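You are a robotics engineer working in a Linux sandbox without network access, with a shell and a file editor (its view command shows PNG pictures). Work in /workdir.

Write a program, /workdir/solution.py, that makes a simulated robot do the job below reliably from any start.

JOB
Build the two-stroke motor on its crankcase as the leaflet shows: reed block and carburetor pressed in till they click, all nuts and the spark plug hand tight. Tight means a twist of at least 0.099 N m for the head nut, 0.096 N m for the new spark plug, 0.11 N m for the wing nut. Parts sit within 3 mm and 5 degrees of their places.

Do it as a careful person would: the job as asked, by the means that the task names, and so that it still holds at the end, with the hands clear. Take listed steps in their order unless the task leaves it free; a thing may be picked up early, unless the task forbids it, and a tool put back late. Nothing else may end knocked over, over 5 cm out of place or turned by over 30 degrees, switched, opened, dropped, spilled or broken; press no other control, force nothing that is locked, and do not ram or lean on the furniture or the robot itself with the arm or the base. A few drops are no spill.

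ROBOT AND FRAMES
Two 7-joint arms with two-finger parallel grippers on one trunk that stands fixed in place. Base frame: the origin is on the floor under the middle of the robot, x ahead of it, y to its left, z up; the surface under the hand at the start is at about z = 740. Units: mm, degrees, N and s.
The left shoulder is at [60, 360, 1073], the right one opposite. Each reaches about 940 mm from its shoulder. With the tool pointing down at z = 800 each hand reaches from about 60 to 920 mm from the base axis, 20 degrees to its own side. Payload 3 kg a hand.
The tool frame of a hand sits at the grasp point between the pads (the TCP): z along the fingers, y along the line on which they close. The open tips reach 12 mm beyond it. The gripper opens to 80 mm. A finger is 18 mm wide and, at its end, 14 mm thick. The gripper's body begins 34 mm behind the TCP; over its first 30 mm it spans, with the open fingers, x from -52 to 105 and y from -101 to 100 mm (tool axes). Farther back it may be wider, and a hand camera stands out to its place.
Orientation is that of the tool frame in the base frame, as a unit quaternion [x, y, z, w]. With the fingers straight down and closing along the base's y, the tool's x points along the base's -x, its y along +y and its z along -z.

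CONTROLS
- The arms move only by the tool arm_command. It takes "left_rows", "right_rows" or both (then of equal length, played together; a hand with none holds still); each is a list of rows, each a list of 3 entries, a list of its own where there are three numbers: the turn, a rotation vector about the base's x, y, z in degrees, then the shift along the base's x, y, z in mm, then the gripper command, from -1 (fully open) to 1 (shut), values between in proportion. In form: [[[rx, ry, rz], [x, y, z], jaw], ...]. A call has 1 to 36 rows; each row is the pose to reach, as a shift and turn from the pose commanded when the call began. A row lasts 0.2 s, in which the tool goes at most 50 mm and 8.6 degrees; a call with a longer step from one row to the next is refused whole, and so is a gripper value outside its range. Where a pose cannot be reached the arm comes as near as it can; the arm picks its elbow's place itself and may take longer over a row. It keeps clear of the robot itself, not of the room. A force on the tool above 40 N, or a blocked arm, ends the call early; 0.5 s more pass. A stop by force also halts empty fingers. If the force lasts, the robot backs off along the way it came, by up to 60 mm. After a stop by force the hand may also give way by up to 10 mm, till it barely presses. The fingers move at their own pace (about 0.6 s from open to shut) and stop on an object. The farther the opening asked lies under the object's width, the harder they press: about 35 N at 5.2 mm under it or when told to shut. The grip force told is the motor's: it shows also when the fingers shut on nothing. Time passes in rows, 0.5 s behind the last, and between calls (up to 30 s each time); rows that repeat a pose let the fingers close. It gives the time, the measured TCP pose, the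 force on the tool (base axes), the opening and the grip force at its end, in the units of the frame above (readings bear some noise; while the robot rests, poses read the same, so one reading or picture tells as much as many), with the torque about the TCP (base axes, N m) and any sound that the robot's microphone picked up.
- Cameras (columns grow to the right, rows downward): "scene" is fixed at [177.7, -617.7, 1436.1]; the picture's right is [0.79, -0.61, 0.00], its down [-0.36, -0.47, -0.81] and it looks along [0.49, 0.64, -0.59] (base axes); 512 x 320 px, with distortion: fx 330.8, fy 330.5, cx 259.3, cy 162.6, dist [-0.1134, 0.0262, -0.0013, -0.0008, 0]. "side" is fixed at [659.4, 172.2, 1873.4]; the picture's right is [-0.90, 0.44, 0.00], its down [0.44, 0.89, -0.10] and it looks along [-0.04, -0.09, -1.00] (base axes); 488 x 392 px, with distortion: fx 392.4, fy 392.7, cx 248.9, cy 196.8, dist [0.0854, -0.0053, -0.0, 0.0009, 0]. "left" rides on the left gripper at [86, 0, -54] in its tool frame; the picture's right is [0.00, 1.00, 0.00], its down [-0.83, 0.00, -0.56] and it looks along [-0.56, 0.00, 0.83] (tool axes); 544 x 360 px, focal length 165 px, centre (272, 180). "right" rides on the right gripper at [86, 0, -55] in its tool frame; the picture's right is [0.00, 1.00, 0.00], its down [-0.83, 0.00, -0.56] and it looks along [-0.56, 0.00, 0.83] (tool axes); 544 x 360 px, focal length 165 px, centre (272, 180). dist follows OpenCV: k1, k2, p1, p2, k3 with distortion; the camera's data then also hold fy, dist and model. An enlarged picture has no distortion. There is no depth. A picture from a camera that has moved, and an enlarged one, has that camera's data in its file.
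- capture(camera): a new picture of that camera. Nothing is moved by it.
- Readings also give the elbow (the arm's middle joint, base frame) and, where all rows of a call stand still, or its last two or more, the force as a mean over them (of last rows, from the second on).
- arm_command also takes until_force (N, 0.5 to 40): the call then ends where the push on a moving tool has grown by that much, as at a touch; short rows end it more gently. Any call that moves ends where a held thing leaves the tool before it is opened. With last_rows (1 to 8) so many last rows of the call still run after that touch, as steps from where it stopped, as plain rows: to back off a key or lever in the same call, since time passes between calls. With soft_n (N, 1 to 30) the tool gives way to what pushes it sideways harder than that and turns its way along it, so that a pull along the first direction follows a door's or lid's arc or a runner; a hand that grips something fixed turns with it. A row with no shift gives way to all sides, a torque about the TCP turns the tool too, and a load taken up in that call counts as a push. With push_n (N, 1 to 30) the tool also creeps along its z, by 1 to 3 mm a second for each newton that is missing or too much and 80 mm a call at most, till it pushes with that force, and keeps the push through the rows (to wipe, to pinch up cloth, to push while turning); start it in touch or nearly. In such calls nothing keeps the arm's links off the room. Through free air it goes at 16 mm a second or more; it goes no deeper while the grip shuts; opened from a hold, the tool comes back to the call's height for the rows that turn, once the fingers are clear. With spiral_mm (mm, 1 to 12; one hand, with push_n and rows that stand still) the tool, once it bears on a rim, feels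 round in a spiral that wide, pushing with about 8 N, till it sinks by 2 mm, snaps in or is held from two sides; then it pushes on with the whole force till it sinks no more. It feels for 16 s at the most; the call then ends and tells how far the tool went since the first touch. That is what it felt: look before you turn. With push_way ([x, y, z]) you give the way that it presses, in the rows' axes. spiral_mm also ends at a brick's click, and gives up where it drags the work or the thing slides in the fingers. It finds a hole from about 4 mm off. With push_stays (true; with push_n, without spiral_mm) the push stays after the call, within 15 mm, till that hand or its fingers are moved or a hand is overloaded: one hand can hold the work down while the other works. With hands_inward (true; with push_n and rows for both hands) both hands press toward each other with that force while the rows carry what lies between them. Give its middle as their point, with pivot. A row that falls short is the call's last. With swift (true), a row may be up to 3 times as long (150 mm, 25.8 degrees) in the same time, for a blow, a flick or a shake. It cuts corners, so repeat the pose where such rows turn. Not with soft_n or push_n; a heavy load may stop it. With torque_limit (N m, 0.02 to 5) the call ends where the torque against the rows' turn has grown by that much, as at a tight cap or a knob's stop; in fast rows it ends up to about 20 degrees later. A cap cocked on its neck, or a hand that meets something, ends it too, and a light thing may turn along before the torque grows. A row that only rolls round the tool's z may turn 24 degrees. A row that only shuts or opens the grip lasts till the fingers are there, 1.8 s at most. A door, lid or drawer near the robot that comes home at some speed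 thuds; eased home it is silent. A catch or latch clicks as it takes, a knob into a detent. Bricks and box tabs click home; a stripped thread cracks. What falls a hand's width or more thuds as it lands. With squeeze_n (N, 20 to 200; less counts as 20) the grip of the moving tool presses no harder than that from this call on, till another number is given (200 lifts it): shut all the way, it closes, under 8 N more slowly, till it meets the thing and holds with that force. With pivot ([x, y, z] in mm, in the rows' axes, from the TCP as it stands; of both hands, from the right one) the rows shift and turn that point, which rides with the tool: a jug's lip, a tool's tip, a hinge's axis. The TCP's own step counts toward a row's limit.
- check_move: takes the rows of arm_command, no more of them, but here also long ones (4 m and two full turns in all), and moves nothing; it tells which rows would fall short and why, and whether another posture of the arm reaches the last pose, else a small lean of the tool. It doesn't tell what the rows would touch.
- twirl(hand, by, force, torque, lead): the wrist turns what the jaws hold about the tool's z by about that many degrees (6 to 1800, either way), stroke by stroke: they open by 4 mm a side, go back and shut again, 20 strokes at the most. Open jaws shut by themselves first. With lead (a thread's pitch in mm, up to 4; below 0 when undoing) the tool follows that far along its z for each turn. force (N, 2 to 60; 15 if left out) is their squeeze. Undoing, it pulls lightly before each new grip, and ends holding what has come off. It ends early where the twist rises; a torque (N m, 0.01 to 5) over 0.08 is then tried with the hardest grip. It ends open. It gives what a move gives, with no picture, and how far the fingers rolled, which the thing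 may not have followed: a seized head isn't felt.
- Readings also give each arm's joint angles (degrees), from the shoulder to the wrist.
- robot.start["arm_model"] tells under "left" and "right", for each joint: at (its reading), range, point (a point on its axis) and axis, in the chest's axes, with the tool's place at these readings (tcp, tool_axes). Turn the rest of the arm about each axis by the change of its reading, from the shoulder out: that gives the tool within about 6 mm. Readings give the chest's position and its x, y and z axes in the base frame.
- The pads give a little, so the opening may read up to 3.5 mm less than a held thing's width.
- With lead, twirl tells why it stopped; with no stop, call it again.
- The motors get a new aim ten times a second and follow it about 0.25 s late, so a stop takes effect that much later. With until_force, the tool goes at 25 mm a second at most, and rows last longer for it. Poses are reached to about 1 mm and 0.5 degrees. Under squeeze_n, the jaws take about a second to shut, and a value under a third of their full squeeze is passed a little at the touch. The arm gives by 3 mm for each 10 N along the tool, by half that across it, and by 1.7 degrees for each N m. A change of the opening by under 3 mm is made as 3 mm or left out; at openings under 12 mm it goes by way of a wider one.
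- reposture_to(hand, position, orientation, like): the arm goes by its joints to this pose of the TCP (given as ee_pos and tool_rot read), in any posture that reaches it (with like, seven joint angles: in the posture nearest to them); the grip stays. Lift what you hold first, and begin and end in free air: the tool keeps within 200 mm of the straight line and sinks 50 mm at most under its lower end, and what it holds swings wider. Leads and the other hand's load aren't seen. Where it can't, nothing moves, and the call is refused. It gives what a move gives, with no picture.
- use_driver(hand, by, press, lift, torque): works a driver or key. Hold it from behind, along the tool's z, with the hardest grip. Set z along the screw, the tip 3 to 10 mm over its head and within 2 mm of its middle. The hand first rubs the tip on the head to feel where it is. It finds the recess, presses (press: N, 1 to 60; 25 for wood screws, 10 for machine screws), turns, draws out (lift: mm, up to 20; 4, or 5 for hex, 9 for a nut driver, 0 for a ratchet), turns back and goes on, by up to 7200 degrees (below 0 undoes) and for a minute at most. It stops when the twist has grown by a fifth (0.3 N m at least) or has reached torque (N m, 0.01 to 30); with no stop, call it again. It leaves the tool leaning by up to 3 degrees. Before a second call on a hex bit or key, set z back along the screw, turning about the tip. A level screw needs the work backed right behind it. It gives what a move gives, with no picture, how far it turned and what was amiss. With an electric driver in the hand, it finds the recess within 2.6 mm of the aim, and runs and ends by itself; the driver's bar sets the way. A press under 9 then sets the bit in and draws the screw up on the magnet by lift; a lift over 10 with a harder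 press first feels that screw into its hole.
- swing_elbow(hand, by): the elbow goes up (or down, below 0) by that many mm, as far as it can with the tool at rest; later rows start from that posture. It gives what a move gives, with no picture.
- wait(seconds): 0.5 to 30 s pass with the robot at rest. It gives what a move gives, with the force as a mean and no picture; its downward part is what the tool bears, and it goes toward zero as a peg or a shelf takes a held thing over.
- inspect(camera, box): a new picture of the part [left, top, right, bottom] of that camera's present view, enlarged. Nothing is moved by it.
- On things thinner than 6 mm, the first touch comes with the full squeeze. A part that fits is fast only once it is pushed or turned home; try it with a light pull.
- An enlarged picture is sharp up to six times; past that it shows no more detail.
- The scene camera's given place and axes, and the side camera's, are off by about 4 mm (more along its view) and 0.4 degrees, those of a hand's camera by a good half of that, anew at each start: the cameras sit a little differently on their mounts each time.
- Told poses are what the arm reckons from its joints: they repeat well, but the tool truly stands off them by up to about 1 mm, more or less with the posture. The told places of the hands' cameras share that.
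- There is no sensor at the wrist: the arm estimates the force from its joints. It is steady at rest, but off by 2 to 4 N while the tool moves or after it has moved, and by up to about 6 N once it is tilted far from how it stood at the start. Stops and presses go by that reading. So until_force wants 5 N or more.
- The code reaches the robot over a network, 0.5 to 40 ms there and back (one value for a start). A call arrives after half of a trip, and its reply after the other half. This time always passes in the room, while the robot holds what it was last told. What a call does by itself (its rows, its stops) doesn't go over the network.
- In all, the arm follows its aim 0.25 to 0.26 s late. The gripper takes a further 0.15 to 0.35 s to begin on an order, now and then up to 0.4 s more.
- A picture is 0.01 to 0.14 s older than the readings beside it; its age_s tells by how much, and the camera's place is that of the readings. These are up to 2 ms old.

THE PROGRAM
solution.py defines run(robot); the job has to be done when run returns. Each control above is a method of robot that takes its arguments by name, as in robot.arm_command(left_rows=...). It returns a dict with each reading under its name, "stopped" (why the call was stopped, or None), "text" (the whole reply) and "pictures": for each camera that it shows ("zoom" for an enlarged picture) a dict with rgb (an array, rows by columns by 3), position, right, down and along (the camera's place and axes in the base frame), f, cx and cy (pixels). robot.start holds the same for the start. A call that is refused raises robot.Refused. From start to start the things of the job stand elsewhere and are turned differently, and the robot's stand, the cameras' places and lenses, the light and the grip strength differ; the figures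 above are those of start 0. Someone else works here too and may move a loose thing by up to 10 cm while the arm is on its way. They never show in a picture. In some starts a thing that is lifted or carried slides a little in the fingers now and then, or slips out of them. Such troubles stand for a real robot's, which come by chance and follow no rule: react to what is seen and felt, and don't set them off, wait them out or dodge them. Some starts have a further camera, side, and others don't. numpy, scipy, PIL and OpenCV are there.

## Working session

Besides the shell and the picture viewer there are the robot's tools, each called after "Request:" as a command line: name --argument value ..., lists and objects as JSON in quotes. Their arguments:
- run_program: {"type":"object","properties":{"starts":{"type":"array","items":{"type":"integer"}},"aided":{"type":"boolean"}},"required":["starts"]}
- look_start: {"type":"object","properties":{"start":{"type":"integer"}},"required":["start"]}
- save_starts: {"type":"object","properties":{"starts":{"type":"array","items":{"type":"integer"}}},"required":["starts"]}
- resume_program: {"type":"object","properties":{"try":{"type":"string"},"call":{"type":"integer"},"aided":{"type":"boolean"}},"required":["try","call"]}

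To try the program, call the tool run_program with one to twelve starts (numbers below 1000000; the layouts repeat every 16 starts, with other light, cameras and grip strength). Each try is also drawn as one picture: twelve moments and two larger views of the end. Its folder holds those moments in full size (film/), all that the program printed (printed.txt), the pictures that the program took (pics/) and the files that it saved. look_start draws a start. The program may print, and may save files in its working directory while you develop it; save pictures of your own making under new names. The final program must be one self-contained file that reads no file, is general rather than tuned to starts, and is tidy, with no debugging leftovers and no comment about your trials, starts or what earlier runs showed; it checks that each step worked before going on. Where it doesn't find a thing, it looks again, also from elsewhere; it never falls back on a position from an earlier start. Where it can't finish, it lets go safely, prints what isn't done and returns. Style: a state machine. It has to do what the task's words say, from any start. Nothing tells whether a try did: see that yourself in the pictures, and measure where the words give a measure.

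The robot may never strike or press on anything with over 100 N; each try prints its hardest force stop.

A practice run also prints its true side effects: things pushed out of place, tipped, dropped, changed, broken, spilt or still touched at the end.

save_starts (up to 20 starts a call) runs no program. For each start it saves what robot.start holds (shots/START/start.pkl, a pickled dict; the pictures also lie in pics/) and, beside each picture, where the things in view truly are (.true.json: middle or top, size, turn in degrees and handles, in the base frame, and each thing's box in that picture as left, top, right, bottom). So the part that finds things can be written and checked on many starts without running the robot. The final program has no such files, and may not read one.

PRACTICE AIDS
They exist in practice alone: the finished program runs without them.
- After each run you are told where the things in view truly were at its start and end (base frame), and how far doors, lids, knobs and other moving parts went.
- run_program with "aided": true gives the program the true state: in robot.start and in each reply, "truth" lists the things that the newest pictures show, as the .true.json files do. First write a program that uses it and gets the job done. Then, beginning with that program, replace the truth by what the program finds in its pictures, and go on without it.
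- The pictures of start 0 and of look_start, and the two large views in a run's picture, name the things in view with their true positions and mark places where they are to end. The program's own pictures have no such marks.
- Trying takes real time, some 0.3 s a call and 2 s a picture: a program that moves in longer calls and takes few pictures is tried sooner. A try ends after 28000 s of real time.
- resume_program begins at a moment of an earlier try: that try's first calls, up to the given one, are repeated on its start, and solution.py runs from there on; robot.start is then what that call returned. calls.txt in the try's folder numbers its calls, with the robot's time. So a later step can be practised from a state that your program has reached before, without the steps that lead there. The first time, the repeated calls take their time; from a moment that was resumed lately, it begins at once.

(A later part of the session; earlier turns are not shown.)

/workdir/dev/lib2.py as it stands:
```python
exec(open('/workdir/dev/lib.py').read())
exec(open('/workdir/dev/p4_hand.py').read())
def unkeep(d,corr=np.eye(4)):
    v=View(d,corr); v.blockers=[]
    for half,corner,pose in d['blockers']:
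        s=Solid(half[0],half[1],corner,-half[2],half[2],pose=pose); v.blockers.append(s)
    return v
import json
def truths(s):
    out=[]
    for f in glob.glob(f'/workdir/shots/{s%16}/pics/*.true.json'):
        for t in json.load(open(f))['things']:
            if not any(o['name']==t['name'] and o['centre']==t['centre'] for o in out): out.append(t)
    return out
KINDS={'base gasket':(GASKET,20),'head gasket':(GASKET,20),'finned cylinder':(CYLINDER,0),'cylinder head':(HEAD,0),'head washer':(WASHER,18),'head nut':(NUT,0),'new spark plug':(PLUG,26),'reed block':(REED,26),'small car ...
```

```bash
cd /workdir; cat dev/p1_geo.py dev/p2_view.py
```

```text
import functools
import itertools
import math
import re
from dataclasses import dataclass

import cv2
import numpy as np
from scipy.spatial.transform import Rotation

UP = np.array([0.0, 0.0, 1.0])


# ---------------------------------------------------------------- frames

def frame(shift=(0, 0, 0), yaw=0.0, pitch=0.0, roll=0.0):
    """A 4 x 4 pose from a place and turns (degrees) about z, then the new y, then the new x."""
    pose = np.eye(4)
    pose[:3, :3] = Rotation.from_euler("ZYX", [yaw, pitch, roll], degrees=True).as_matrix()
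    pose[:3, 3] = shift
    return pose


def inverse(pose):
    out = np.eye(4)
    out[:3, :3] = pose[:3, :3].T
    out[:3, 3] = -pose[:3, :3].T @ pose[:3, 3]
    return out


def apply(pose, points):
    return np.asarray(points, float) @ pose[:3, :3].T + pose[:3, 3]


def shifted(pose, by):
    out = pose.copy()
    out[:3, 3] += by
    return out


def nudged(pose, step):
    """The pose shifted by step[:3] and turned in place by the rotation vector step[3:] (radians)."""
    out = shifted(pose, step[:3])
    out[:3, :3] = Rotation.from_rotvec(step[3:]).as_matrix() @ pose[:3, :3]
    return out


def turn_between(start, end):
    """The rotation vector (degrees, outer axes) that turns one pose into the other."""
    return Rotation.from_matrix(end[:3, :3] @ start[:3, :3].T).as_rotvec(degrees=True)


def yaw_of(pose):
    return math.degrees(math.atan2(pose[1, 0], pose[0, 0]))


def tilt_of(pose):
    return math.degrees(math.acos(min(1.0, max(-1.0, pose[2, 2]))))


def wrapped(angle, period=360.0):
    return (angle + period / 2) % period - period / 2


def norm(vector):
    return float(np.linalg.norm(vector))


def unit(vectors):
    return vectors / np.maximum(np.linalg.norm(vectors, axis=-1, keepdims=True), 1e-9)


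# ---------------------------------------------------------------- shapes

class Solid:
    """An upright prism whose outline is a rectangle with round corners; a disc is all corner."""

    def __init__(self, half_x, half_y, corner, low, high, at=(0, 0), pose=None):
        self.half = np.array([half_x, half_y, (high - low) / 2], float)
        self.corner = corner
        self.pose = frame((at[0], at[1], (low + high) / 2))
        if pose is not None:
            self.pose = pose @ self.pose

    def placed(self, pose, grown=0.0):
        x, y, z = self.half + grown
        return Solid(x, y, self.corner + grown, -z, z, pose=pose @ self.pose)

    def distance(self, points):
        """Signed distance of points from the surface."""
        local = np.abs(apply(inverse(self.pose), points)) - self.half
        flat = local[..., :2] + self.corner
        across = np.linalg.norm(np.maximum(flat, 0), axis=-1) + np.minimum(flat.max(-1), 0) - self.corner
        both = np.stack([across, local[..., 2]], -1)
        return np.linalg.norm(np.maximum(both, 0), axis=-1) + np.minimum(both.max(-1), 0)

    def points(self, spacing):
        """Points all over the surface."""
        marks = [np.linspace(-half, half, math.ceil(2 * half / spacing) + 1) for half in self.half]
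        faces = [np.meshgrid(*marks[:axis], marks[axis][[0, -1]], *marks[axis + 1:]) for axis in range(3)]
        local = np.vstack([np.stack(face, -1).reshape(-1, 3) for face in faces])
        core = np.clip(local[:, :2], self.corner - self.half[:2], self.half[:2] - self.corner)
        beyond = local[:, :2] - core
        local[:, :2] = core + unit(beyond) * np.minimum(np.linalg.norm(beyond, axis=1, keepdims=True), self.corner)
        return apply(self.pose, local)

    def hides(self, points, eye):
        """Which of the points lie behind this solid as seen from the eye."""
        to_local = inverse(self.pose)
        start = apply(to_local, points)
        way = apply(to_local, eye) - start
        way[np.abs(way) < 1e-9] = 1e-9
        ends = np.stack([(-self.half - start) / way, (self.half - start) / way])
        enter, leave = np.maximum(ends.min(0).max(1), 0), np.minimum(ends.max(0).min(1), 1)
        hidden = np.zeros(len(start), bool)
        crossing = np.flatnonzero(enter < leave)
        if len(crossing):
            steps = enter[crossing, None] + (leave - enter)[crossing, None] * np.linspace(0.03, 0.97, 9)
            inside = start[crossing, None] + steps[..., None] * way[crossing, None]
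            hidden[crossing] = self.distance(apply(self.pose, inside)).min(1) < -0.25
        return hidden


def disc(radius, low, high, at=(0, 0)):
    return Solid(radius, radius, radius, low, high, at)


def edge_rows(points, tangents, radius=0.0):
    """Edge samples as rows: place, tangent, the side it is seen from (zero for all) and a rod's signed radius."""
    count = len(points)
    return np.column_stack([points, unit(tangents), np.zeros((count, 3)), np.full(count, radius)])


def ring(radius, z, at=(0, 0), count=24):
    angles = np.linspace(0, 2 * np.pi, count, endpoint=False)
    cos, sin = np.cos(angles), np.sin(angles)
    return edge_rows(np.column_stack([at[0] + radius * cos, at[1] + radius * sin, np.full(count, z)]),
                     np.column_stack([-sin, cos, 0 * cos]))


def line(start, end, count, radius=0.0):
    start, end = np.array(start, float), np.array(end, float)
    steps = (np.arange(count)[:, None] + 0.5) / count
    return edge_rows(start + steps * (end - start), np.tile(end - start, (count, 1)), radius)


def rod(radius, low, high, at=(0, 0), count=6):
    return np.vstack([line((*at, low), (*at, high), count, side * radius) for side in (-1, 1)])


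def polygon(corners, z, trim, count):
    corners = np.column_stack([corners, np.full(len(corners), z)])
    return np.vstack([line(a + trim * unit(b - a), b - trim * unit(b - a), count)
                      for a, b in zip(corners, np.roll(corners, -1, axis=0))])


def rectangle(half_x, half_y, corner, z, at=(0, 0), count=12):
    return polygon(np.array([(1, 1), (-1, 1), (-1, -1), (1, -1)]) * (half_x, half_y) + at, z, corner, count)


def round_corners(half_x, half_y, corner, z, count=4):
    arcs = moved_edges(ring(corner, z, count=4 * count), frame(yaw=45 / count))
    arcs[:, :2] += np.sign(arcs[:, :2]) * (half_x - corner, half_y - corner)
    return arcs


def hexagon_corners(flats):
    angles = np.radians(30 + 60 * np.arange(6))
    return np.column_stack([np.cos(angles), np.sin(angles)]) * flats / math.sqrt(3)


def hexagon(flats, z, count=5):
    return polygon(hexagon_corners(flats), z, 0.06 * flats, count)


def near(edges, side=1):
    """Of a level outline, only the half that lies toward the eye."""
    out = edges.copy()
    out[:, 6:9] = side * np.cross(edges[:, 3:6], UP)
    return out


def far(edges):
    return near(edges, -1)


def moved_edges(edges, pose):
    turn = pose[:3, :3].T
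    return np.column_stack([apply(pose, edges[:, :3]), edges[:, 3:6] @ turn, edges[:, 6:9] @ turn, edges[:, 9]])


# ---------------------------------------------------------------- pictures

class View:
    """A hand camera's picture, its corrected pose and the edge fields that shapes are matched against."""

    def __init__(self, picture, correction, offset=0.0):
        axes = np.column_stack([picture["right"], picture["down"], picture["along"]])
        self.told = np.eye(4)
        self.told[:3, :3] = Rotation.from_matrix(axes).as_matrix()
        self.told[:3, 3] = np.asarray(picture["position"]) - offset
        self.pose = self.told @ correction
        self.focal = float(picture["f"])
        self.centre = np.array([picture["cx"], picture["cy"]], float) - 0.5
        self.rgb = np.asarray(picture["rgb"], np.float32)[..., :3]
        self.size = np.array(self.rgb.shape[1::-1])
        self.blockers = []
        mix = np.array([[0.3, 0.5, 0.2], [1.2, -1.2, 0.0], [0.6, 0.6, -1.2]], np.float32)
        self.tones = cv2.GaussianBlur(np.log(self.rgb + 25) @ mix.T, (0, 0), 0.8)
        self.tones[..., 1:] = cv2.GaussianBlur(self.tones[..., 1:], (0, 0), 0.8)
        self.grain = float(np.median(np.linalg.norm(self.tones[:, 2:] - self.tones[:, :-2], axis=-1))) / 2 + 0.001
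        self.fields = {}

    @property
    def eye(self):
        return self.pose[:3, 3]

    def project(self, points):
        local = apply(inverse(self.pose), points)
        return self.centre + self.focal * local[..., :2] / np.maximum(local[..., 2:], 1.0)

    def frames(self, points, border=4):
        pixels = self.project(points)
        return np.all((pixels > border) & (pixels < self.size - 1 - border), axis=-1)

    def unhidden(self, points, solids=()):
        seen = np.ones(len(points), bool)
        for solid in itertools.chain(solids, self.blockers):
            if seen.any():
                seen[seen] = ~solid.hides(points[seen], self.eye)
        return seen

    def facing(self, edges):
        return edges[np.sum(edges[:, 6:9] * (self.eye - edges[:, :3]), axis=1) >= 0]

    def seen(self, shape, pose, framed=True):
        """The shape's edge samples that this view can show, and their share of those that face it."""
        edges = self.facing(moved_edges(shape.edges, pose))
        points = self.outline(edges)[0]
        keep = self.frames(points) if framed else np.ones(len(points), bool)
        keep[keep] = self.unhidden(points[keep], shape.placed(pose))
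        return edges[keep], keep.mean()

    def outline(self, edges):
        """Where edge samples lie as seen from here: places, pixels and the edges' normals in the picture."""
        points, tangents, radius = edges[:, :3], edges[:, 3:6], edges[:, 9:]
        side = np.cross(tangents, points - self.eye)
        share = np.minimum(np.abs(radius) / np.maximum(np.linalg.norm(side, axis=1, keepdims=True), 1e-6), 0.9)
        toward = unit(np.cross(tangents, side))
        points = points + radius * np.sqrt(1 - share ** 2) * unit(side) + np.abs(radius) * share * toward
        pixels = self.project(points)
        along = unit(self.project(points + 0.1 * tangents) - pixels)
        return points, pixels, np.column_stack([-along[:, 1], along[:, 0]])

    def field(self, blur):
        """Per pixel, how clearly an edge runs there and which way, as a complex number of the doubled angle."""
        if blur not in self.fields:
            self.fields[blur] = edge_field(self.tones, blur)
        return self.fields[blur]

    def colour(self, points):
        return sample(self.rgb, self.project(points)[None])[0]

    def nearest_edges(self, pixels, normals, reach):
        """For each sample the offset along its normal to the likeliest edge, and that edge's weight."""
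        steps = np.arange(-2 * reach - 1.5, 2 * reach + 1.6, 0.5)
        along = np.column_stack([normals[:, 1], -normals[:, 0]])
        spots = pixels[:, None] + steps[None, :, None] * normals[:, None]
        profile = sum(sample(self.tones, spots + side * along[:, None]) for side in (-2, -1, 0, 1, 2)) / 5
        slope = np.linalg.norm(profile[:, 2:] - profile[:, :-2], axis=-1)
        before, middle, after = slope[:, :-2], slope[:, 1:-1], slope[:, 2:]
        peaks = np.where((middle >= before) & (middle > after), middle, 0)
        best = np.argmax(np.sqrt(peaks) * np.exp(-0.5 * (steps[2:-2] / reach) ** 2), axis=1)
        a, b, c, peak = (values[np.arange(len(best)), best] for values in (before, middle, after, peaks))
        offset = steps[2:-2][best] + 0.25 * np.clip((a - c) / np.minimum(a - 2 * b + c, -1e-9), -2, 2)
        return offset, peak ** 2 / (peak ** 2 + (2.5 * self.grain + 0.004) ** 2)


def sample(image, pixels):
    pixels = np.clip(pixels, -1e4, 1e4).astype(np.float32)
    return cv2.remap(image, pixels[..., 0], pixels[..., 1], cv2.INTER_LINEAR, borderMode=cv2.BORDER_REPLICATE)


def edge_field(tones, blur):
    smooth = cv2.GaussianBlur(tones, (0, 0), 0.6 * blur)
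    dx = cv2.Sobel(smooth, cv2.CV_32F, 1, 0, scale=0.125)
    dy = cv2.Sobel(smooth, cv2.CV_32F, 0, 1, scale=0.125)
    parts = np.stack([(dx * dx - dy * dy).sum(-1), (2 * dx * dy).sum(-1), (dx * dx + dy * dy).sum(-1)], -1)
    parts = cv2.GaussianBlur(parts, (0, 0), 0.6 * blur)
    floor = 6 * float(np.percentile(parts[..., 2], 35)) + (0.012 / blur) ** 2
    around = cv2.GaussianBlur(parts[..., 2], (0, 0), 2.5 * blur)
    return parts[..., :2] / (parts[..., 2:] + 0.35 * around[..., None] + floor)


def doubled(normals):
    return np.stack([normals[..., 0] ** 2 - normals[..., 1] ** 2, 2 * normals[..., 0] * normals[..., 1]], -1)


# ---------------------------------------------------------------- matching shapes to pictures

def match(view, shape, pose, shifts, blur):
    """How well the picture bears out the shape's edges at the pose moved by each of the shifts (up to 1)."""
    edges, share = view.seen(shape, pose, framed=False)
    scores = np.zeros(len(shifts))
    if len(edges) < 8:
        return scores
    points, _, normals = view.outline(edges)
    local = apply(inverse(view.pose), points).astype(np.float32)
    moves = (shifts @ view.pose[:3, :3]).astype(np.float32)
    wanted, field = doubled(normals).astype(np.float32), view.field(blur)

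    def total(chosen, samples):
        x, y, z = (moves[chosen, None, axis] + local[None, samples, axis] for axis in range(3))
        scale = np.float32(view.focal) / np.maximum(z, 1)
        found = cv2.remap(field, x * scale + np.float32(view.centre[0]), y * scale + np.float32(view.centre[1]),
                          cv2.INTER_LINEAR)
        return found.reshape(len(found), -1) @ wanted[samples].ravel()

    chosen = np.arange(len(shifts))
    if len(shifts) > 400:
        chosen = np.argsort(-total(chosen, slice(0, None, max(1, len(edges) // 22))))[:200]
    scores[chosen] = total(chosen, slice(None)) / len(edges)
    return scores * min(1.0, share / shape.usual_share)


def blur_for(view, place, step):
    pixels = step * view.focal / max(apply(inverse(view.pose), place)[2], 30.0)
    return min((1.2, 1.7, 2.4, 3.4, 4.8, 6.8), key=lambda blur: abs(math.log(blur / (0.7 * pixels))))


def grid(step, *spans):
    """Shifts at a spacing of `step` within the spans (low, high) along x, y and z."""
    marks = [np.arange(math.ceil(low / step), math.floor(high / step) + 1) * step for low, high in spans]
    return np.stack(np.meshgrid(*marks), -1).reshape(-1, 3).astype(float)


def square(step, half):
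    return grid(step, (-half, half), (-half, half), (0, 0))


def turned(pose, yaw):
    return nudged(pose, np.array([0, 0, 0, 0, 0, math.radians(yaw)]))


def yaw_steps(shape, step, span=360.0):
    count = math.ceil(min(span, shape.period) / math.degrees(1.3 * step / shape.radius))
    return (np.arange(count) - count // 2) * min(span, shape.period) / count if shape.period else [0.0]


def peaks(view, shape, pose, half, step, span=360.0, count=1):
    """The best matching poses within a square about the pose, as (score, pose)."""
    shifts, yaws = square(step, half), yaw_steps(shape, step, span)
    blur = blur_for(view, pose[:3, 3], step)
    scores = np.array([match(view, shape, turned(pose, yaw), shifts, blur) for yaw in yaws])
    best, found = scores.max(0), []
    for _ in range(count):
        index = int(np.argmax(best))
        found.append((best[index], shifted(turned(pose, yaws[np.argmax(scores[:, index])]), shifts[index])))
        best = np.where(np.linalg.norm(shifts - shifts[index], axis=1) < max(0.5 * shape.radius, 6), -1, best)
    return found


def edge_equations(view, shape, pose, reach):
    """Linear equations that tie small changes of the shape's pose and of the camera's to the edges found."""
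    edges, _ = view.seen(shape, pose)
    if len(edges) < 6:
        return np.zeros((0, 12)), np.zeros(0), np.zeros(0)
    points, pixels, normals = view.outline(edges)
    offsets, weights = view.nearest_edges(pixels, normals, reach)
    local = apply(inverse(view.pose), points)
    by_local = np.column_stack([normals, -np.sum(normals * local[:, :2], axis=1) / local[:, 2]])
    by_local *= view.focal / local[:, 2:]
    by_outer = by_local @ view.pose[:3, :3].T
    rows = np.hstack([by_outer, np.cross(points - pose[:3, 3], by_outer), -by_local, -np.cross(local, by_local)])
    return rows, offsets, weights


def solve_robustly(rows, offsets, weights, stiffness, slack, scale):
    """Least squares that plays stray edges down, with springs that pull the unknowns toward `slack`."""
    step = np.zeros(len(slack))
    for _ in range(6):
        trust = weights / (1 + ((offsets - rows @ step) / scale) ** 2)
        weighted = rows.T * trust
        step = np.linalg.solve(weighted @ rows + np.diag(stiffness), weighted @ offsets + stiffness * slack)
    return step


def springs(spread):
    return 1 / np.r_[spread[:3], np.radians(spread[3:])] ** 2


def pose_error(pose, goal):
    return np.r_[goal[:3, 3] - pose[:3, 3], np.radians(turn_between(pose, goal))]


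def fit(views, shape, pose, spread, reaches=(5, 4, 3, 2, 1.5), expected=None, axes=np.eye(4)):
    """The pose at which the shape's edges lie on the pictures'; spread tells how far each of the six
    coordinates (mm, degrees, along the given axes) may stray from the expected pose."""
    expected = pose if expected is None else expected
    basis = np.kron(np.eye(2), axes[:3, :3])
    for reach in reaches:
        rows, offsets, weights = map(np.concatenate, zip(*(edge_equations(view, shape, pose, reach) for view in views)))
        slack = pose_error(pose, expected) @ basis
        step = solve_robustly(rows[:, :6] @ basis, offsets, weights, springs(spread), slack, max(reach / 2.5, 0.6))
        pose = nudged(pose, basis @ step)
    return pose


def clarity(view, shape, pose):
    """How well one view bears out a fitted pose, up to 1; None where it shows too little of the shape."""
    edges, share = view.seen(shape, pose)
    if share < 0.6 * shape.usual_share or len(edges) < 12:
        return None
    _, pixels, normals = view.outline(edges)
    return float(np.mean(np.sum(sample(view.field(1.2), pixels[None])[0] * doubled(normals), axis=1)))


def track(view, shape, poses, shifts, step, spread, axes):
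    """The shape's pose near the first of the poses, searched for at each of them moved by each of the shifts
    (along the axes), and how clearly the view shows it there."""
    shape, shifts = shape.as_shown(view, poses[0]), shifts @ axes[:3, :3].T
    blur = blur_for(view, poses[0][:3, 3], step)
    scores = np.array([match(view, shape, pose, shifts, blur) - 0.003 * norm(turn_between(poses[0], pose)) for pose in poses])
    scores -= 0.004 * np.linalg.norm(shifts, axis=1)
    starts = [shifted(poses[index], shifts[np.argmax(scores[index])]) for index in np.argsort(-scores.max(1))[:3]]
    found = [fit([view], shape, pose, spread, (2.5 * blur, 1.5 * blur, 4, 3, 2), poses[0], axes) for pose in starts + poses[:1]]
    return max(((pose, clarity(view, shape, pose) or 0.0) for pose in found),
               key=lambda seen: seen[1] - 0.006 * norm((seen[0] - poses[0])[:3, 3]))


def calibrate(views, shape, pose):
    """The camera's offset on its mount and the shape's pose that make views from all round agree."""
    correction, strays = np.eye(4), np.zeros((len(views), 3))
    stiffness = np.r_[springs(np.array([50, 50, 50, 0.05, 0.05, 20])), 4 * springs(np.array([2.5] * 3 + [0.25] * 3)),
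                      np.full(strays.size, 4 / 0.15 ** 2)]
    for reach in (10, 8, 6, 4, 3, 2, 1.5, 1.5):
        blocks = []
        for index, view in enumerate(views):
            rows, offsets, weights = edge_equations(view, shape, pose, reach)
            own = np.zeros((len(rows), strays.size))
            own[:, 3 * index:3 * index + 3] = -rows[:, :3]
            blocks.append((np.hstack([rows, own]), offsets, weights))
        slack = np.r_[np.zeros(3), np.cross(pose[:3, 2], UP), pose_error(correction, np.eye(4)), -strays.ravel()]
        step = solve_robustly(*map(np.concatenate, zip(*blocks)), stiffness, slack, max(reach / 2.5, 0.6))
        pose, correction = nudged(pose, step[:6]), correction @ nudged(np.eye(4), step[6:12])
        strays += step[12:].reshape(-1, 3)
        for view, stray in zip(views, strays):
            view.pose = shifted(view.told @ correction, stray)
    return correction, pose
```

```bash
cd /workdir; cat dev/p3_shapes.py dev/p3b_parts.py dev/p5_plan.py dev/p5b_find.py
```

```text
# ---------------------------------------------------------------- the things on the bench

class Shape:
    """A thing's edges and solids about its own origin, which lies on its axis in the face it sits on."""

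    def __init__(self, edges, solids, period, step, usual_share=0.7):
        self.edges, self.solids = np.vstack(edges), solids
        self.period, self.step, self.usual_share = period, step, usual_share
        self.radius = float(np.linalg.norm(self.edges[:, :2], axis=1).max())

    def as_shown(self, view, pose):
        """This shape, taken to show no more of itself than it does at this pose."""
        return Shape([self.edges], self.solids, self.period, self.step, max(0.05, view.seen(self, pose)[1]))

    def placed(self, pose, grown=0.0):
        return [solid.placed(pose, grown) for solid in self.solids]

    def hull(self):
        return np.vstack([solid.points(12) for solid in self.solids])


STUDS = [(x, y) for x in (-27.0, 27.0) for y in (-20.0, 20.0)]
STUD_TOP = 92.0
DECK_HEIGHT = 80.0
PORT = (102.0, 0.0)
RACK_HEIGHT = 26.0


def through_hole(radius, height, at=(0, 0), count=14):
    return np.vstack([near(ring(radius, height, at, count)), far(ring(radius, 0, at, count))])


def wing_edges():
    angles = np.radians(np.linspace(-30, 130, 6))
    cos, sin, flat = np.cos(angles), np.sin(angles), np.zeros(6)
    rim = edge_rows(np.column_stack([6.73 * cos, flat, 4.89 * sin]), np.column_stack([-6.73 * sin, flat, 4.89 * cos]))
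    return np.vstack([moved_edges(rim, frame(yaw=yaw) @ frame((10.4, face, 11.75), pitch=-63))
                      for yaw in (0, 180) for face in (-1.12, 1.12)])


def upright_corners(flats, low, high, count=4):
    return np.vstack([line((*corner, low), (*corner, high), count) for corner in hexagon_corners(flats)])


def leaflet_shape():
    lean = frame((0, 0, 4), roll=-30)
    corners = apply(lean, [(-210, 0, 0), (210, 0, 0), (210, 0, 300), (-210, 0, 300)])
    return Shape([line(a, b, count) for a, b, count in zip(corners, np.roll(corners, -1, 0), (40, 20, 10, 20))],
                 [Solid(211, 4, 0, -3, 300, (0, 4), lean)], 360, 5.0, 0.5)


CRANKCASE = Shape(
    [rectangle(88, 33, 14, 0, (42, 0), 16), rectangle(14.3, 11.3, 1, 0, PORT, 7), rectangle(115, 62, 3, -76, (40, 0), 16),
     far(ring(15.5, 33.3)), *(rod(2.68, 4, 76, stud, 9) for stud in STUDS), *(rod(2.95, 80, 90, stud, 4) for stud in STUDS),
     *(far(ring(2.1, STUD_TOP, stud, 8)) for stud in STUDS)],
    [Solid(88, 33, 13, -76, 0, (42, 0)), Solid(115, 62, 0, -80, -76, (40, 0)), disc(17.7, 0, 31),
     Solid(32, 12, 0, -70, -8, (0, 45)), Solid(32, 15, 0, -70, -8, (0, -48)),
     *(disc(2.65, 0, STUD_TOP, stud) for stud in STUDS)], 360, 4.0, 0.6)
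LEAFLET = leaflet_shape()
BOARD = Shape(
    [far(rectangle(120, 70, 3, 9.5, count=16)), near(rectangle(120, 70, 3, 0, count=16)),
     *(line((-104, y, 18), (104, y, 18), 12) for y in (-47.6, -40.4))],
    [Solid(120, 70, 0, 0, 10), Solid(105, 3.7, 0, 10, 18, (0, -44)), *(Solid(30, 21, 0, 10, 20, (x, 28.5)) for x in (-60, 60))],
    360, 4.0)
RACK = Shape(
    [rectangle(105, 30, 3, 25.5, count=14), near(rectangle(105, 30, 3, 0, count=14))],
    [Solid(105, 30, 0, 0, RACK_HEIGHT)], 180, 4.0)
GASKET = Shape(
    [far(rectangle(39, 29, 7, 1.5)), near(rectangle(39, 29, 7, 0)), through_hole(18.1, 1.5, count=36),
     *(through_hole(3.33, 1.5, stud, 12) for stud in STUDS)],
    [Solid(39, 29, 6, 0.7, 0.8)], 180, 2.5)
CYLINDER = Shape(
    [rectangle(39, 29, 7, 52), ring(18, 52, count=30), *(ring(3.1, 52, stud, 10) for stud in STUDS),
     near(rectangle(39, 28.7, 7, 0, count=8)), line((-52, -20, 32), (-52, 20, 32), 8), line((-55, -20, 32), (-55, 20, 32), 8)],
    [Solid(39, 29, 6, 0, 52), Solid(8, 20, 0, 8, 32, (-47, 0))], 360, 2.5)
HEAD = Shape(
    [*(ring(3.15, 24, stud, 12) for stud in STUDS), *(far(ring(7.5, 24, stud, 18)) for stud in STUDS),
     ring(5.1, 27, count=16), far(ring(10.3, 26)), near(rectangle(39, 29, 7, 0, count=8))],
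    [Solid(39, 29, 6, 0, 24), disc(10, 24, 27)], 180, 1.6)
WASHER = Shape(
    [far(ring(7.12, 3.72)), near(ring(7.12, 0.25)), near(ring(3.96, 4, count=16)), far(ring(3.2, 3.26, count=16))],
    [disc(7.0, 0, 3.7)], 0, 1.1)
NUT = Shape(
    [hexagon(13, 12), ring(3.2, 12, count=18), near(hexagon(13, 0, 2)), upright_corners(13, 1, 11, 2)],
    [disc(6.9, 0, 12)], 60, 1.1)
PLUG = Shape(
    [hexagon(16, 22.3, 4), near(hexagon(14.5, 23.1, 3)), near(hexagon(16, 13, 3)), rod(7.75, 1, 11, count=4),
     near(ring(7.7, 0, count=18)), near(ring(5.5, 23.1, count=14)), rod(5.45, 24, 34, count=4), rod(5.1, 37, 45, count=3),
     near(ring(5.25, 45, count=14)), near(ring(4, 48.1, count=12)), rod(2.9, 49, 54.5, count=3), ring(2.95, 55.2, count=14),
     ring(2.16, 56, count=12)],
    [disc(5, -10, 0), disc(7.7, 0, 13), disc(8.1, 13, 22.3), disc(5.2, 22.3, 45), disc(2.8, 45, 55.2)], 60, 1.5)
FLANGE = Shape(
    [side(outline(20.9, 17.9, 5.4, z, count=count)) for side, z in ((far, 8.2), (near, 0.7))
     for outline, count in ((rectangle, 8), (round_corners, 5))],
    [Solid(14, 11, 0, -20, 0), Solid(20.7, 17.7, 5.4, 0, 8.2), disc(14.8, 9, 19.5)], 180, 1.8)
REED = Shape(
    [FLANGE.edges, ring(14.8, 21, count=30), ring(11.5, 21), far(ring(10.2, 19.5)), near(ring(15.5, 16.3)), near(ring(15.5, 11))],
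    FLANGE.solids, 180, 1.8)
CARBURETOR = Shape(
    [rod(2.27, 46, 70, count=6), rod(2.4, 74, 83, count=3), ring(14, 42, count=28), ring(10, 42), ring(4.8, 42, count=12),
     rod(14, 2, 40), near(ring(14, 0)), ring(14.8, 29.7, (26, 0), 28), near(ring(14.8, 22.8, (26, 0))),
     near(ring(13.7, 6.9, (26, 0)))],
    [disc(10, -10, 0), disc(14, 0, 42), disc(2.3, 42, 85), disc(14.8, 22.8, 29.7, (26, 0)), disc(13.7, 6, 23, (26, 0)),
     Solid(5, 2.5, 0, 23.5, 28.5, (45, 0)), Solid(3.5, 5, 0, 12, 35, (-17.5, 0))], 360, 2.0)
DISH = Shape(
    [far(ring(28, 10.7, count=48)), near(ring(27.9, 0, count=48)), near(ring(25, 10.7, count=24))],
    [disc(27.9, 0, 10.7)], 0, 2.0)
FILTER = Shape(
    [far(ring(23.5, 27.3, count=44)), ring(12.9, 27.3, count=28), near(ring(23.45, 0.3, count=44))],
    [disc(23.4, 0, 27.3)], 0, 2.0)
COVER = Shape(
    [far(ring(27.9, 8.8, count=48)), near(ring(27.9, 0, count=48)), near(ring(3.5, 9.7, count=14)), far(ring(2.9, 9.1, count=14))],
    [disc(27.9, 0, 9.2)], 0, 2.0)
WING_NUT = Shape(
    [far(ring(6.0, 8.9, count=30)), near(ring(5.8, 9, count=24)), near(ring(6.1, 0, count=14)),
     near(ring(3.4, 9, count=28)), far(ring(2.9, 8.5, count=28)), wing_edges()],
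    [disc(5.7, 0, 8.2), *(Solid(4.5, 1.1, 0, 7, 15.5, (side * 10, 0)) for side in (-1, 1))], 180, 1.1, 0.6)


# ---------------------------------------------------------------- the parts and the leaflet's steps

@dataclass(frozen=True)
class Grip:
    """How the fingers may take a part: across what width, with their ends how high over the part's origin, from which
    sides, leaning how far about the closing line (pitch) and across it (rock), and where along the part's x."""
    width: float
    tips: tuple
    angles: tuple
    pitch: int = 0
    rock: int = 0
    places: tuple = (0,)
    room: float = 8.0
    squeeze: float = 200.0
    give: float = 4.0
    held_shape: Shape = None

    @property
    def open_gap(self):
        return self.width + 2 * self.room


@dataclass(frozen=True)
class Tint:
    """Limits of a top face's colour: log of red over green, and of green over blue."""
    radius: float
    height: float
    red: tuple = (-0.25, 0.28)
    yellow: tuple = (-0.25, 0.28)


@dataclass(frozen=True, eq=False)
class Kind:
    """A kind of part. It lies `rest` above the bench, meets its guide `entry` above its seat and may be let go
    between the two heights of `release` above it."""
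    name: str
    shape: Shape
    rest: float
    tint: Tint
    grips: tuple
    entry: float
    release: tuple
    finish: str = "drop"
    clear: float = 0.5


@dataclass(eq=False)
class Thing:
    kind: Kind
    pose: np.ndarray

    @property
    def solids(self):
        return self.kind.shape.placed(self.pose)


BY_SIDES, BY_ENDS = (0, 180), (90, 270)
BY_FLATS = tuple(range(30, 390, 60))
ALL_ROUND = tuple(range(0, 360, 15))
GASKET_GRIPS = (Grip(58, (-7.5,), BY_SIDES, pitch=25, places=(0, -10, 10), squeeze=20),)

BASE_GASKET = Kind("base gasket", GASKET, 20, Tint(23, 1.5, (-1.5, -0.15), (-0.2, 0.8)), GASKET_GRIPS, STUD_TOP, (8, 66))
BARREL = Kind("cylinder", CYLINDER, 0, Tint(23, 52),
              (Grip(58, (29, 35, 41), BY_SIDES, pitch=30, rock=8, places=(0, -10, 10)),
               Grip(23.4, (33, 39), BY_ENDS, pitch=25, places=(27.3,), room=3)), 90.5, (0, 24))
HEAD_GASKET = Kind("head gasket", GASKET, 20, Tint(23, 1.5, (0.1, 1.0), (0.1, 1.0)), GASKET_GRIPS, 38.5, (9, 18))
CYLINDER_HEAD = Kind("cylinder head", HEAD, 0, Tint(7.5, 27),
                     (Grip(58, (4, 9, 13), BY_SIDES, pitch=30, rock=8),), 37, (0, 6), clear=0.45)
HEAD_WASHER = Kind("washer", WASHER, 18, Tint(5.3, 4, (-0.2, 0.6), (0.25, 1.4)),
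                   (Grip(14.2, (-6.3,), ALL_ROUND, room=6),), 13, (7.3, 9.5))
HEAD_NUT = Kind("head nut", NUT, 0, Tint(5, 12), (Grip(13, (2,), BY_FLATS, room=6),), 9, (0, 0), "screw")
SPARK_PLUG = Kind("spark plug", PLUG, RACK_HEIGHT, Tint(1, 55),
                  (Grip(10.9, (24,), ALL_ROUND, pitch=50),), 10, (0, 0), "screw", 0.45)
REED_BLOCK = Kind("reed block", REED, RACK_HEIGHT, Tint(12.8, 21),
                  (Grip(30.8, (10.5,), ALL_ROUND, pitch=50, room=6, squeeze=20, give=16, held_shape=FLANGE),),
                  20, (0, 0), "press")
CARB = Kind("carburetor", CARBURETOR, RACK_HEIGHT, Tint(12, 42),
            (Grip(4.6, (44,), ALL_ROUND, pitch=50),), 10, (0, 0), "press", 0.45)
FILTER_DISH = Kind("filter dish", DISH, 0, Tint(19, 3), (Grip(56, (2,), ALL_ROUND, pitch=25),), 43, (0, 0))
PLEATED_FILTER = Kind("pleated filter", FILTER, 0, Tint(18, 27.3, (0.3, 1.5), (0.2, 1.2)),
                      (Grip(47, (12,), ALL_ROUND, pitch=25, squeeze=20),), 40, (0, 0))
FILTER_COVER = Kind("filter cover", COVER, 0, Tint(18, 9.7, (0.3, 1.8), (-0.3, 0.3)),
                    (Grip(56, (2,), ALL_ROUND, pitch=25),), 12, (0, 0))
WING = Kind("wing nut", WING_NUT, 0, Tint(4.7, 9), (Grip(31, (5,), BY_ENDS, room=6),), 9, (7, 7), "spin", 0.38)

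CROSSWISE = [STUDS[index] for index in (3, 0, 1, 2)]

# Each step: the part, its seat in the crankcase's frame, and the part that guides it where the crankcase doesn't.
STEPS = [
    (BASE_GASKET, (0, 0, 0), None),
    (BARREL, (0, 0, 1.5), None),
    (HEAD_GASKET, (0, 0, 53.5), None),
    (CYLINDER_HEAD, (0, 0, 55), None),
    *((HEAD_WASHER, (*stud, 79), None) for stud in CROSSWISE),
    *((HEAD_NUT, (*stud, 83), None) for stud in CROSSWISE),
    (SPARK_PLUG, (0, 0, 83), CYLINDER_HEAD),
    (REED_BLOCK, (*PORT, 0), None),
    (CARB, (*PORT, 21), REED_BLOCK),
    (FILTER_DISH, (*PORT, 63), CARB),
    (PLEATED_FILTER, (*PORT, 66), CARB),
    (FILTER_COVER, (*PORT, 88), CARB),
    (WING, (*PORT, 97), CARB),
]


# ---------------------------------------------------------------- planning grasps and ways

MARGINS = (2, 4, 7, 12)
LEAST_REACH, LEAST_ROLL = 7.0, 12.0


class Terrain:
    """The heights of all that stands on the bench, on a 1 mm grid, widened by each of the margins."""
    CORNER, SIZE = np.array([380, -850]), np.array([800, 1600])

    def __init__(self, solids, bench):
        points = np.vstack([solid.points(1.5) for solid in solids])
        heights = np.full(self.SIZE, bench, np.float32)
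        np.maximum.at(heights, self.cells(points), points[:, 2].astype(np.float32))
        self.maps = []
        for more in np.diff((0, *MARGINS)):
            heights = cv2.dilate(heights, cv2.getStructuringElement(cv2.MORPH_ELLIPSE, (2 * more + 1, 2 * more + 1)))
            self.maps.append(heights)

    def cells(self, points):
        return tuple(np.clip(np.rint(points[:, :2] - self.CORNER).astype(int), 0, self.SIZE - 1).T)

    def headroom(self, points):
        """For each margin, how far the points are at least above the terrain."""
        cells = self.cells(points)
        return np.array([np.min(points[:, 2] - heights[cells]) for heights in self.maps])


BODY_POINTS = np.vstack([solid.points(3 if index < 4 else 12) for index, solid in enumerate(GRIPPER_BODY)])
BODY_POINTS = BODY_POINTS[(BODY_POINTS[:, 2] > -90) | (np.hypot(*BODY_POINTS[:, :2].T) < 47)]
ARM_RING = ring(55, -50, count=12)[:, :3]


@functools.lru_cache(maxsize=None)
def finger_points(gap):
    return np.vstack([solid.points(3) for solid in finger_solids(gap)])


def headroom(hand, pose, gap, terrain):
    """For each margin, how far the hand could sink from this pose before it comes that near to anything."""
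    wrist = hand.wrist(pose)
    arm = [wrist + share * (hand.shoulder - wrist) + ARM_RING for share in (0, 0.1, 0.2)]
    body = terrain.headroom(np.vstack([apply(pose, BODY_POINTS), *arm])) - MARGINS
    return np.minimum(body, terrain.headroom(apply(pose, finger_points(gap))) - 1.0)


def strain(hand, pose, gap, terrain, give=0.0):
    """How awkward a pose is, infinite where it can't be taken, and how far it has to be raised (`give` at most)."""
    reach, roll = hand.spare_reach(pose), hand.spare_roll(pose)
    if reach < LEAST_REACH or roll < LEAST_ROLL:
        return math.inf, 0.0
    room = headroom(hand, pose, gap, terrain)
    if room[0] + give < 0:
        return math.inf, 0.0
    raised = max(0.0, -room[1] if room[1] + give >= 0 else -room[0])
    tightness = np.dot(room + raised < 0, (0, 18, 6, 3))
    return tightness + 0.3 * raised + max(0, 25 - reach) + 0.3 * max(0, 50 - roll) + 0.02 * abs(hand.roll(pose)), raised


def hold_for(tip, place, angle, pitch):
    """The tool's pose in the frame of the part that it holds."""
    lean = math.radians(pitch)
    return frame((place, 0, tip + TIP * math.cos(lean) + 9 * abs(math.sin(lean))), angle, 180 + pitch)


@functools.lru_cache(maxsize=None)
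def holds_of(kind):
    """All holds in which the gripper's body keeps clear of the part, as (grip, tip, place, angle, pitch)."""
    holds = [(grip, *hold) for grip in kind.grips
             for hold in itertools.product(grip.tips, grip.places, grip.angles, range(-grip.pitch, grip.pitch + 1, 5))]
    return [hold for hold in holds
            if all(solid.distance(apply(hold_for(*hold[1:]), BODY_POINTS[::3])).min() > 3 for solid in kind.shape.solids)]


@dataclass
class Plan:
    """One hand's way to take a thing and set it down, turned by `yaw` on its seat and let go `release` above it."""
    cost: float
    hand: Hand
    thing: Thing
    grip: Grip
    hold: np.ndarray
    rock: float
    yaw: float
    release: float

    @property
    def grasp(self):
        return self.thing.pose @ self.hold @ frame(roll=self.rock)


def plans_for(hand, thing, here, seat, there, release, period):
    """All ways in which the hand can take the thing from the terrain `here` to the seat in the terrain `there`.
    The thing may be turned on the seat by multiples of the period and let go between the heights of `release`."""

    @functools.lru_cache(maxsize=None)
    def setting_down(gap, tip, place, angle, pitch, yaw):
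        pose = shifted(seat @ frame(yaw=yaw) @ hold_for(tip, place, angle, pitch), release[0] * UP)
        return strain(hand, pose, gap, there, release[1] - release[0])

    for grip, tip, place, angle, pitch in holds_of(thing.kind):
        hold = hold_for(tip, place, angle, pitch)
        awkward = max(0.8 * pitch, -2 * pitch) + 0.8 * abs(place) + 1.5 * (tip - grip.tips[0])
        cost, rock = min((strain(hand, thing.pose @ hold @ frame(roll=rock), grip.open_gap, here)[0] + 4 * abs(rock), rock)
                         for rock in np.unique(np.linspace(-grip.rock, grip.rock, 7)))
        for yaw in range(0, 360, period) if cost < math.inf else ():
            turns = (angle, pitch, yaw) if place else ((angle + yaw) % 360, pitch, 0)
            more, raised = setting_down(grip.open_gap, tip, place, *turns)
            if more < math.inf:
                yield Plan(awkward + cost + more, hand, thing, grip, hold, rock, yaw, release[0] + raised)


# ---------------------------------------------------------------- finding things

def lying(shape, shift, rise, turn):
    """A spread for a thing that stands level."""
    return np.array([shift, shift, rise, 0.01, 0.01, turn if shape.period else 0.01])


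def has_tint(view, kind, pose):
    tint = kind.tint
    spots = apply(pose, ring(tint.radius, tint.height)[:, :3])
    spots = spots[view.frames(spots) & view.unhidden(spots)]
    if len(spots) < 4:
        return True
    red, green, blue = np.median(np.log(view.colour(spots) + 8), axis=0)
    return tint.red[0] < red - green < tint.red[1] and tint.yellow[0] < green - blue < tint.yellow[1]


def sightings(view, shape, area, height, count, yaw=0.0, span=360.0):
    """The likeliest poses of a level shape at this height within the area (its two corners), as (clarity, pose)."""
    step = max(shape.step, min(shape.radius / 12, 3.0))
    marks = [np.arange(low + 60, high + 59, 120) for low, high in zip(*area)]
    found = [peak for x, y in itertools.product(*marks)
             for peak in peaks(view, shape, frame((x, y, height), yaw), 60 + step, step, span, min(count, 3))]
    poses = [fit([view], shape, pose, lying(shape, 4, 0.5, 8), (3, 2, 1.5))
             for _, pose in sorted(found, key=lambda peak: -peak[0])[:count]]
    return sorted(((clarity(view, shape, pose) or 0.0, pose) for pose in poses), key=lambda seen: -seen[0])


def apart(first, second):
    reach = max(first.kind.shape.radius, second.kind.shape.radius)
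    return norm((first.pose - second.pose)[:2, 3]) > 0.8 * reach


def sort_out(seen, wanted, taken):
    """Of sighted things, clearest first, those that don't stand in another's place, as many of a kind as wanted."""
    chosen = []
    for _, thing in sorted(seen, key=lambda one: -one[0]):
        over = thing.pose[:3, 3] + np.outer(np.arange(2, 200, 4), UP)
        if (sum(other.kind is thing.kind for other in chosen) < wanted.count(thing.kind)
                and all(apart(thing, other) for other in chosen) and all(solid.distance(over).min() > 2 for solid in taken)):
            chosen.append(thing)
    return chosen
```

```bash
cd /workdir; cat dev/lg.sh dev/lg2.sh; cat dev/sv.py; cat dev/lib3.py; ls runs/036_start1 | head -30; grep -n "PRINT" runs/036_start*/log.txt | cut -c1-220
```

```text
#!/bin/bash
# lg.sh run [from] [to] [all]
awk -v a=${2:-0} -v b=${3:-99999} -v all=${4:-0} '{n=substr($1,2)+0; if(n>=a&&n<=b&&(all||$0!~/arm_c/||$0~/stopped|heard/)) print}' runs/$1/log.txt | grep -v -E '^\[[0-9]+\] (APPROACH|GRIP|CARRY|INSERT|RELEASE|VERIFY|FIND|CALIB)' | sed -E 's/ +/ /g; s/; the commanded pose is now the measured one//; s/(\[ |\[)/[/g' | cut -c1-${W:-230}
#!/bin/bash
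W=260 /workdir/dev/lg.sh $1 ${2:-0} ${3:-99999} 1 | grep -v " fit " | sed -E "s/ t [0-9.]+//; s/arm_c r//; s/\{'push_n': [0-9]+\}//; s/\.0,/,/g; s/\.0\]/]/g; s/small //" | awk '/\] yaw [-0-9.]+$/{printf " %s",$3; next}{printf "\n%s", $0}'
# sv.py run out cols scale n1 n2 ... : montage of the stored views
exec(open('/workdir/dev/lib3.py').read())
run='/workdir/runs/'+sys.argv[1]; L=load_views(run); cols=int(sys.argv[3]); sc=float(sys.argv[4]); ims=[]
for a in sys.argv[5:]:
    ns=[n for n in L if int(a.split('-')[0])<=n<=int(a.split('-')[-1])]
    for n in ns:
        im=cv2.imdecode(np.frombuffer(L[n][3]['jpg'],np.uint8),1)
        im=cv2.resize(im,(int(544*sc),int(360*sc)),interpolation=cv2.INTER_AREA)[::-1,::-1].copy()
        cv2.putText(im,str(n),(3,14),0,0.5,(0,255,255),1); ims.append(im)
while len(ims)%cols: ims.append(np.zeros_like(ims[0]))
cv2.imwrite(sys.argv[2],np.vstack([np.hstack(ims[i:i+cols]) for i in range(0,len(ims),cols)]))
import sys, types
sys.path.insert(0,'/workdir/dev')
exec(open('/workdir/dev/lib2.py').read())
for f in ('p3b_parts','p5_plan','p5b_find'): exec(open(f'/workdir/dev/{f}.py').read())
def hands(s):
    r=types.SimpleNamespace(start=pickle.load(open(f'/workdir/shots/{s%16}/start.pkl','rb')))
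    return [Hand(r,h) for h in('left','right')]
def load_views(run):
    f=open(f'{run}/views.pkl','rb'); L={}
    while True:
        try: n,side,pose,gap,d=pickle.load(f)
        except EOFError: break
        L[n]=(side,pose,gap,d)
    return L
def mkview(d,run=None):
    if 'jpg' in d: rgb=cv2.imdecode(np.frombuffer(d['jpg'],np.uint8),1)[:,:,::-1]
    else:
        best=min(glob.glob(run+'/pics/*zoom.json'),key=lambda f:(lambda j:norm(np.array(j['position'])-d['pose'][:3,3])+abs(j['f']-d['f'])+abs(j['cx']-.5-d['centre'][0]))(json.load(open(f))))
        rgb=cv2.imread(best[:-4]+'png')[:,:,::-1]
    P=d['pose']; v=unkeep(dict(rgb=rgb,position=P[:3,3],right=P[:3,0],down=P[:3,1],along=P[:3,2],f=d['f'],cx=d['centre'][0]+.5,cy=d['centre'][1]+.5,blockers=d['blockers']))
    return v
import re
def fits(run):
    out=[]
    for l in open(f'{run}/log.txt'):
        m=re.match(r'\[(\d+)\]\s+fit (\d+) (\w+) (\w+) \(([^)]*)\) y(\S+) t(\S+)',l)
        if m: out.append((int(m[1]),m[3],m[4],frame([float(x) for x in m[5].split(',')],float(m[6]))))
    return out
def overlay(v,S,p,sc=1.0,col=(0,255,0),flip=True):
    im=np.ascontiguousarray(v.rgb[:,:,::-1].astype(np.uint8)); im=cv2.resize(im,None,fx=sc,fy=sc,interpolation=cv2.INTER_CUBIC)
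    e,_=v.seen(S,p)
    for q in v.outline(e)[1]: cv2.circle(im,tuple(np.round(((q+.5)*sc-.5)*16).astype(int)),18,col,-1,cv2.LINE_AA,4)
    return im[::-1,::-1].copy() if flip else im
def tile(ims,cols,out='/tmp/a.png'):
    h=max(i.shape[0] for i in ims); w=max(i.shape[1] for i in ims)
    ims=[cv2.copyMakeBorder(i,0,h-i.shape[0],0,w-i.shape[1],0) for i in ims]
    while len(ims)%cols: ims.append(np.zeros_like(ims[0]))
    cv2.imwrite(out,np.vstack([np.hstack(ims[i:i+cols]) for i in range(0,len(ims),cols)]))
def desc(p): return f'({p[0,3]:.2f},{p[1,3]:.2f},{p[2,3]:.2f}) y{yaw_of(p):.1f} t{tilt_of(p):.1f}'
np.set_printoptions(precision=2,suppress=True,linewidth=200)
exec(open('/workdir/dev/p6_job.py').read())
KN={k.name:k for k,_,_ in STEPS}; SH={k:v for k,v in list(globals().items()) if isinstance(v,Shape)}
def builder(run,n):
    d=pickle.load(open(f'/workdir/runs/{run}/state_{n}.pkl','rb')); first=pickle.load(open(f'/workdir/runs/{run}/first.pkl','rb'))
    for s in ('left', 'right'): first['pictures'][s]['rgb'] = np.zeros((360, 544, 3), np.uint8)
    b=Builder(types.SimpleNamespace(start=first))
    for h,e in zip(b.hands,d['engine']): b.engine[h]=e
    b.fixtures={SH[k]:p for k,p in d['fixtures'].items()}; b.loose=[Thing(KN[k],p) for k,p in d['loose']]; b.fitted=[Thing(KN[k],p) for k,p in d['fitted']]
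    return b
calls.txt
f001_45_approa.jpg
f002_49_grip.jpg
f003_52_study_.jpg
f004_54_study_.jpg
f005_55_regist.jpg
f006_57_study_.jpg
f007_65_verify.jpg
f008_67_approa.jpg
f009_71_grip.jpg
f010_74_study_.jpg
f011_76_study_.jpg
f012_77_regist.jpg
f013_79_study_.jpg
f014_87_verify.jpg
f015_89_approa.jpg
f016_93_grip.jpg
f017_96_study_.jpg
f018_98_study_.jpg
f019_99_regist.jpg
f020_101_study_.jpg
f021_109_verify.jpg
f022_111_approa.jpg
f023_115_grip.jpg
f024_118_study_.jpg
f025_120_study_.jpg
f026_121_regist.jpg
f027_123_study_.jpg
f028_131_verify.jpg
f029_133_approa.jpg
runs/036_start1/log.txt:796:[494] PRINT Not done: stopped in row 4 (right hand): the force on the tool changed by as much as was asked; the commanded pose now lies on the row's line, as far along as the tool got
runs/036_start10/log.txt:1369:[895] PRINT Not done: the wing nut doesn't come tight
runs/036_start11/log.txt:567:[359] PRINT spark plug: the grip missed it
runs/036_start11/log.txt:575:[371] PRINT spark plug: not found
runs/036_start11/log.txt:874:[561] PRINT Not done: stopped in row 4 (right hand): the force on the tool changed by as much as was asked; the commanded pose now lies on the row's line, as far along as the tool got
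runs/036_start13/log.txt:148:[116] PRINT cylinder head: not where it was
runs/036_start13/log.txt:525:[340] PRINT spark plug: not found
runs/036_start13/log.txt:547:[371] PRINT spark plug: the grip missed it
runs/036_start13/log.txt:569:[403] PRINT spark plug: the grip missed it
runs/036_start13/log.txt:593:[431] PRINT spark plug: the grip missed it
runs/036_start13/log.txt:601:[443] PRINT spark plug: not found
runs/036_start13/log.txt:685:[510] PRINT lution.py", line 1588, in g
runs/036_start2/log.txt:1327:[869] PRINT Not done: the wing nut doesn't come tight
runs/036_start5/log.txt:657:[413] PRINT filter dish: the fingers met something: stopped in row 5 (right hand): the arm was blocked (forearm on something outside); the commanded pose is now the measured one
runs/036_start5/log.txt:674:[431] PRINT filter dish: the fingers met something: stopped in row 5 (right hand): the arm was blocked (forearm on something outside); the commanded pose is now the measured one
runs/036_start5/log.txt:691:[453] PRINT filter dish: the fingers met something: stopped in row 6 (right hand): the arm was blocked (forearm on something outside); the commanded pose is now the measured one
runs/036_start5/log.txt:708:[481] PRINT filter dish: the fingers met something: stopped in row 5 (right hand): the arm was blocked (forearm on something outside); the commanded pose is now the measured one
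runs/036_start5/log.txt:725:[503] PRINT filter dish: the fingers met something: stopped in row 6 (right hand): the arm was blocked (forearm on something outside); the commanded pose is now the measured one
runs/036_start5/log.txt:742:[521] PRINT filter dish: the fingers met something: stopped in row 6 (right hand): the arm was blocked (forearm on something outside); the commanded pose is now the measured one
runs/036_start5/log.txt:759:[543] PRINT filter dish: the fingers met something: stopped in row 6 (right hand): the arm was blocked (forearm on something outside); the commanded pose is now the measured one
runs/036_start5/log.txt:760:[543] PRINT Not done: the fingers met something: stopped in row 6 (right hand): the arm was blocked (forearm on something outside); the commanded pose is now the measured one
```

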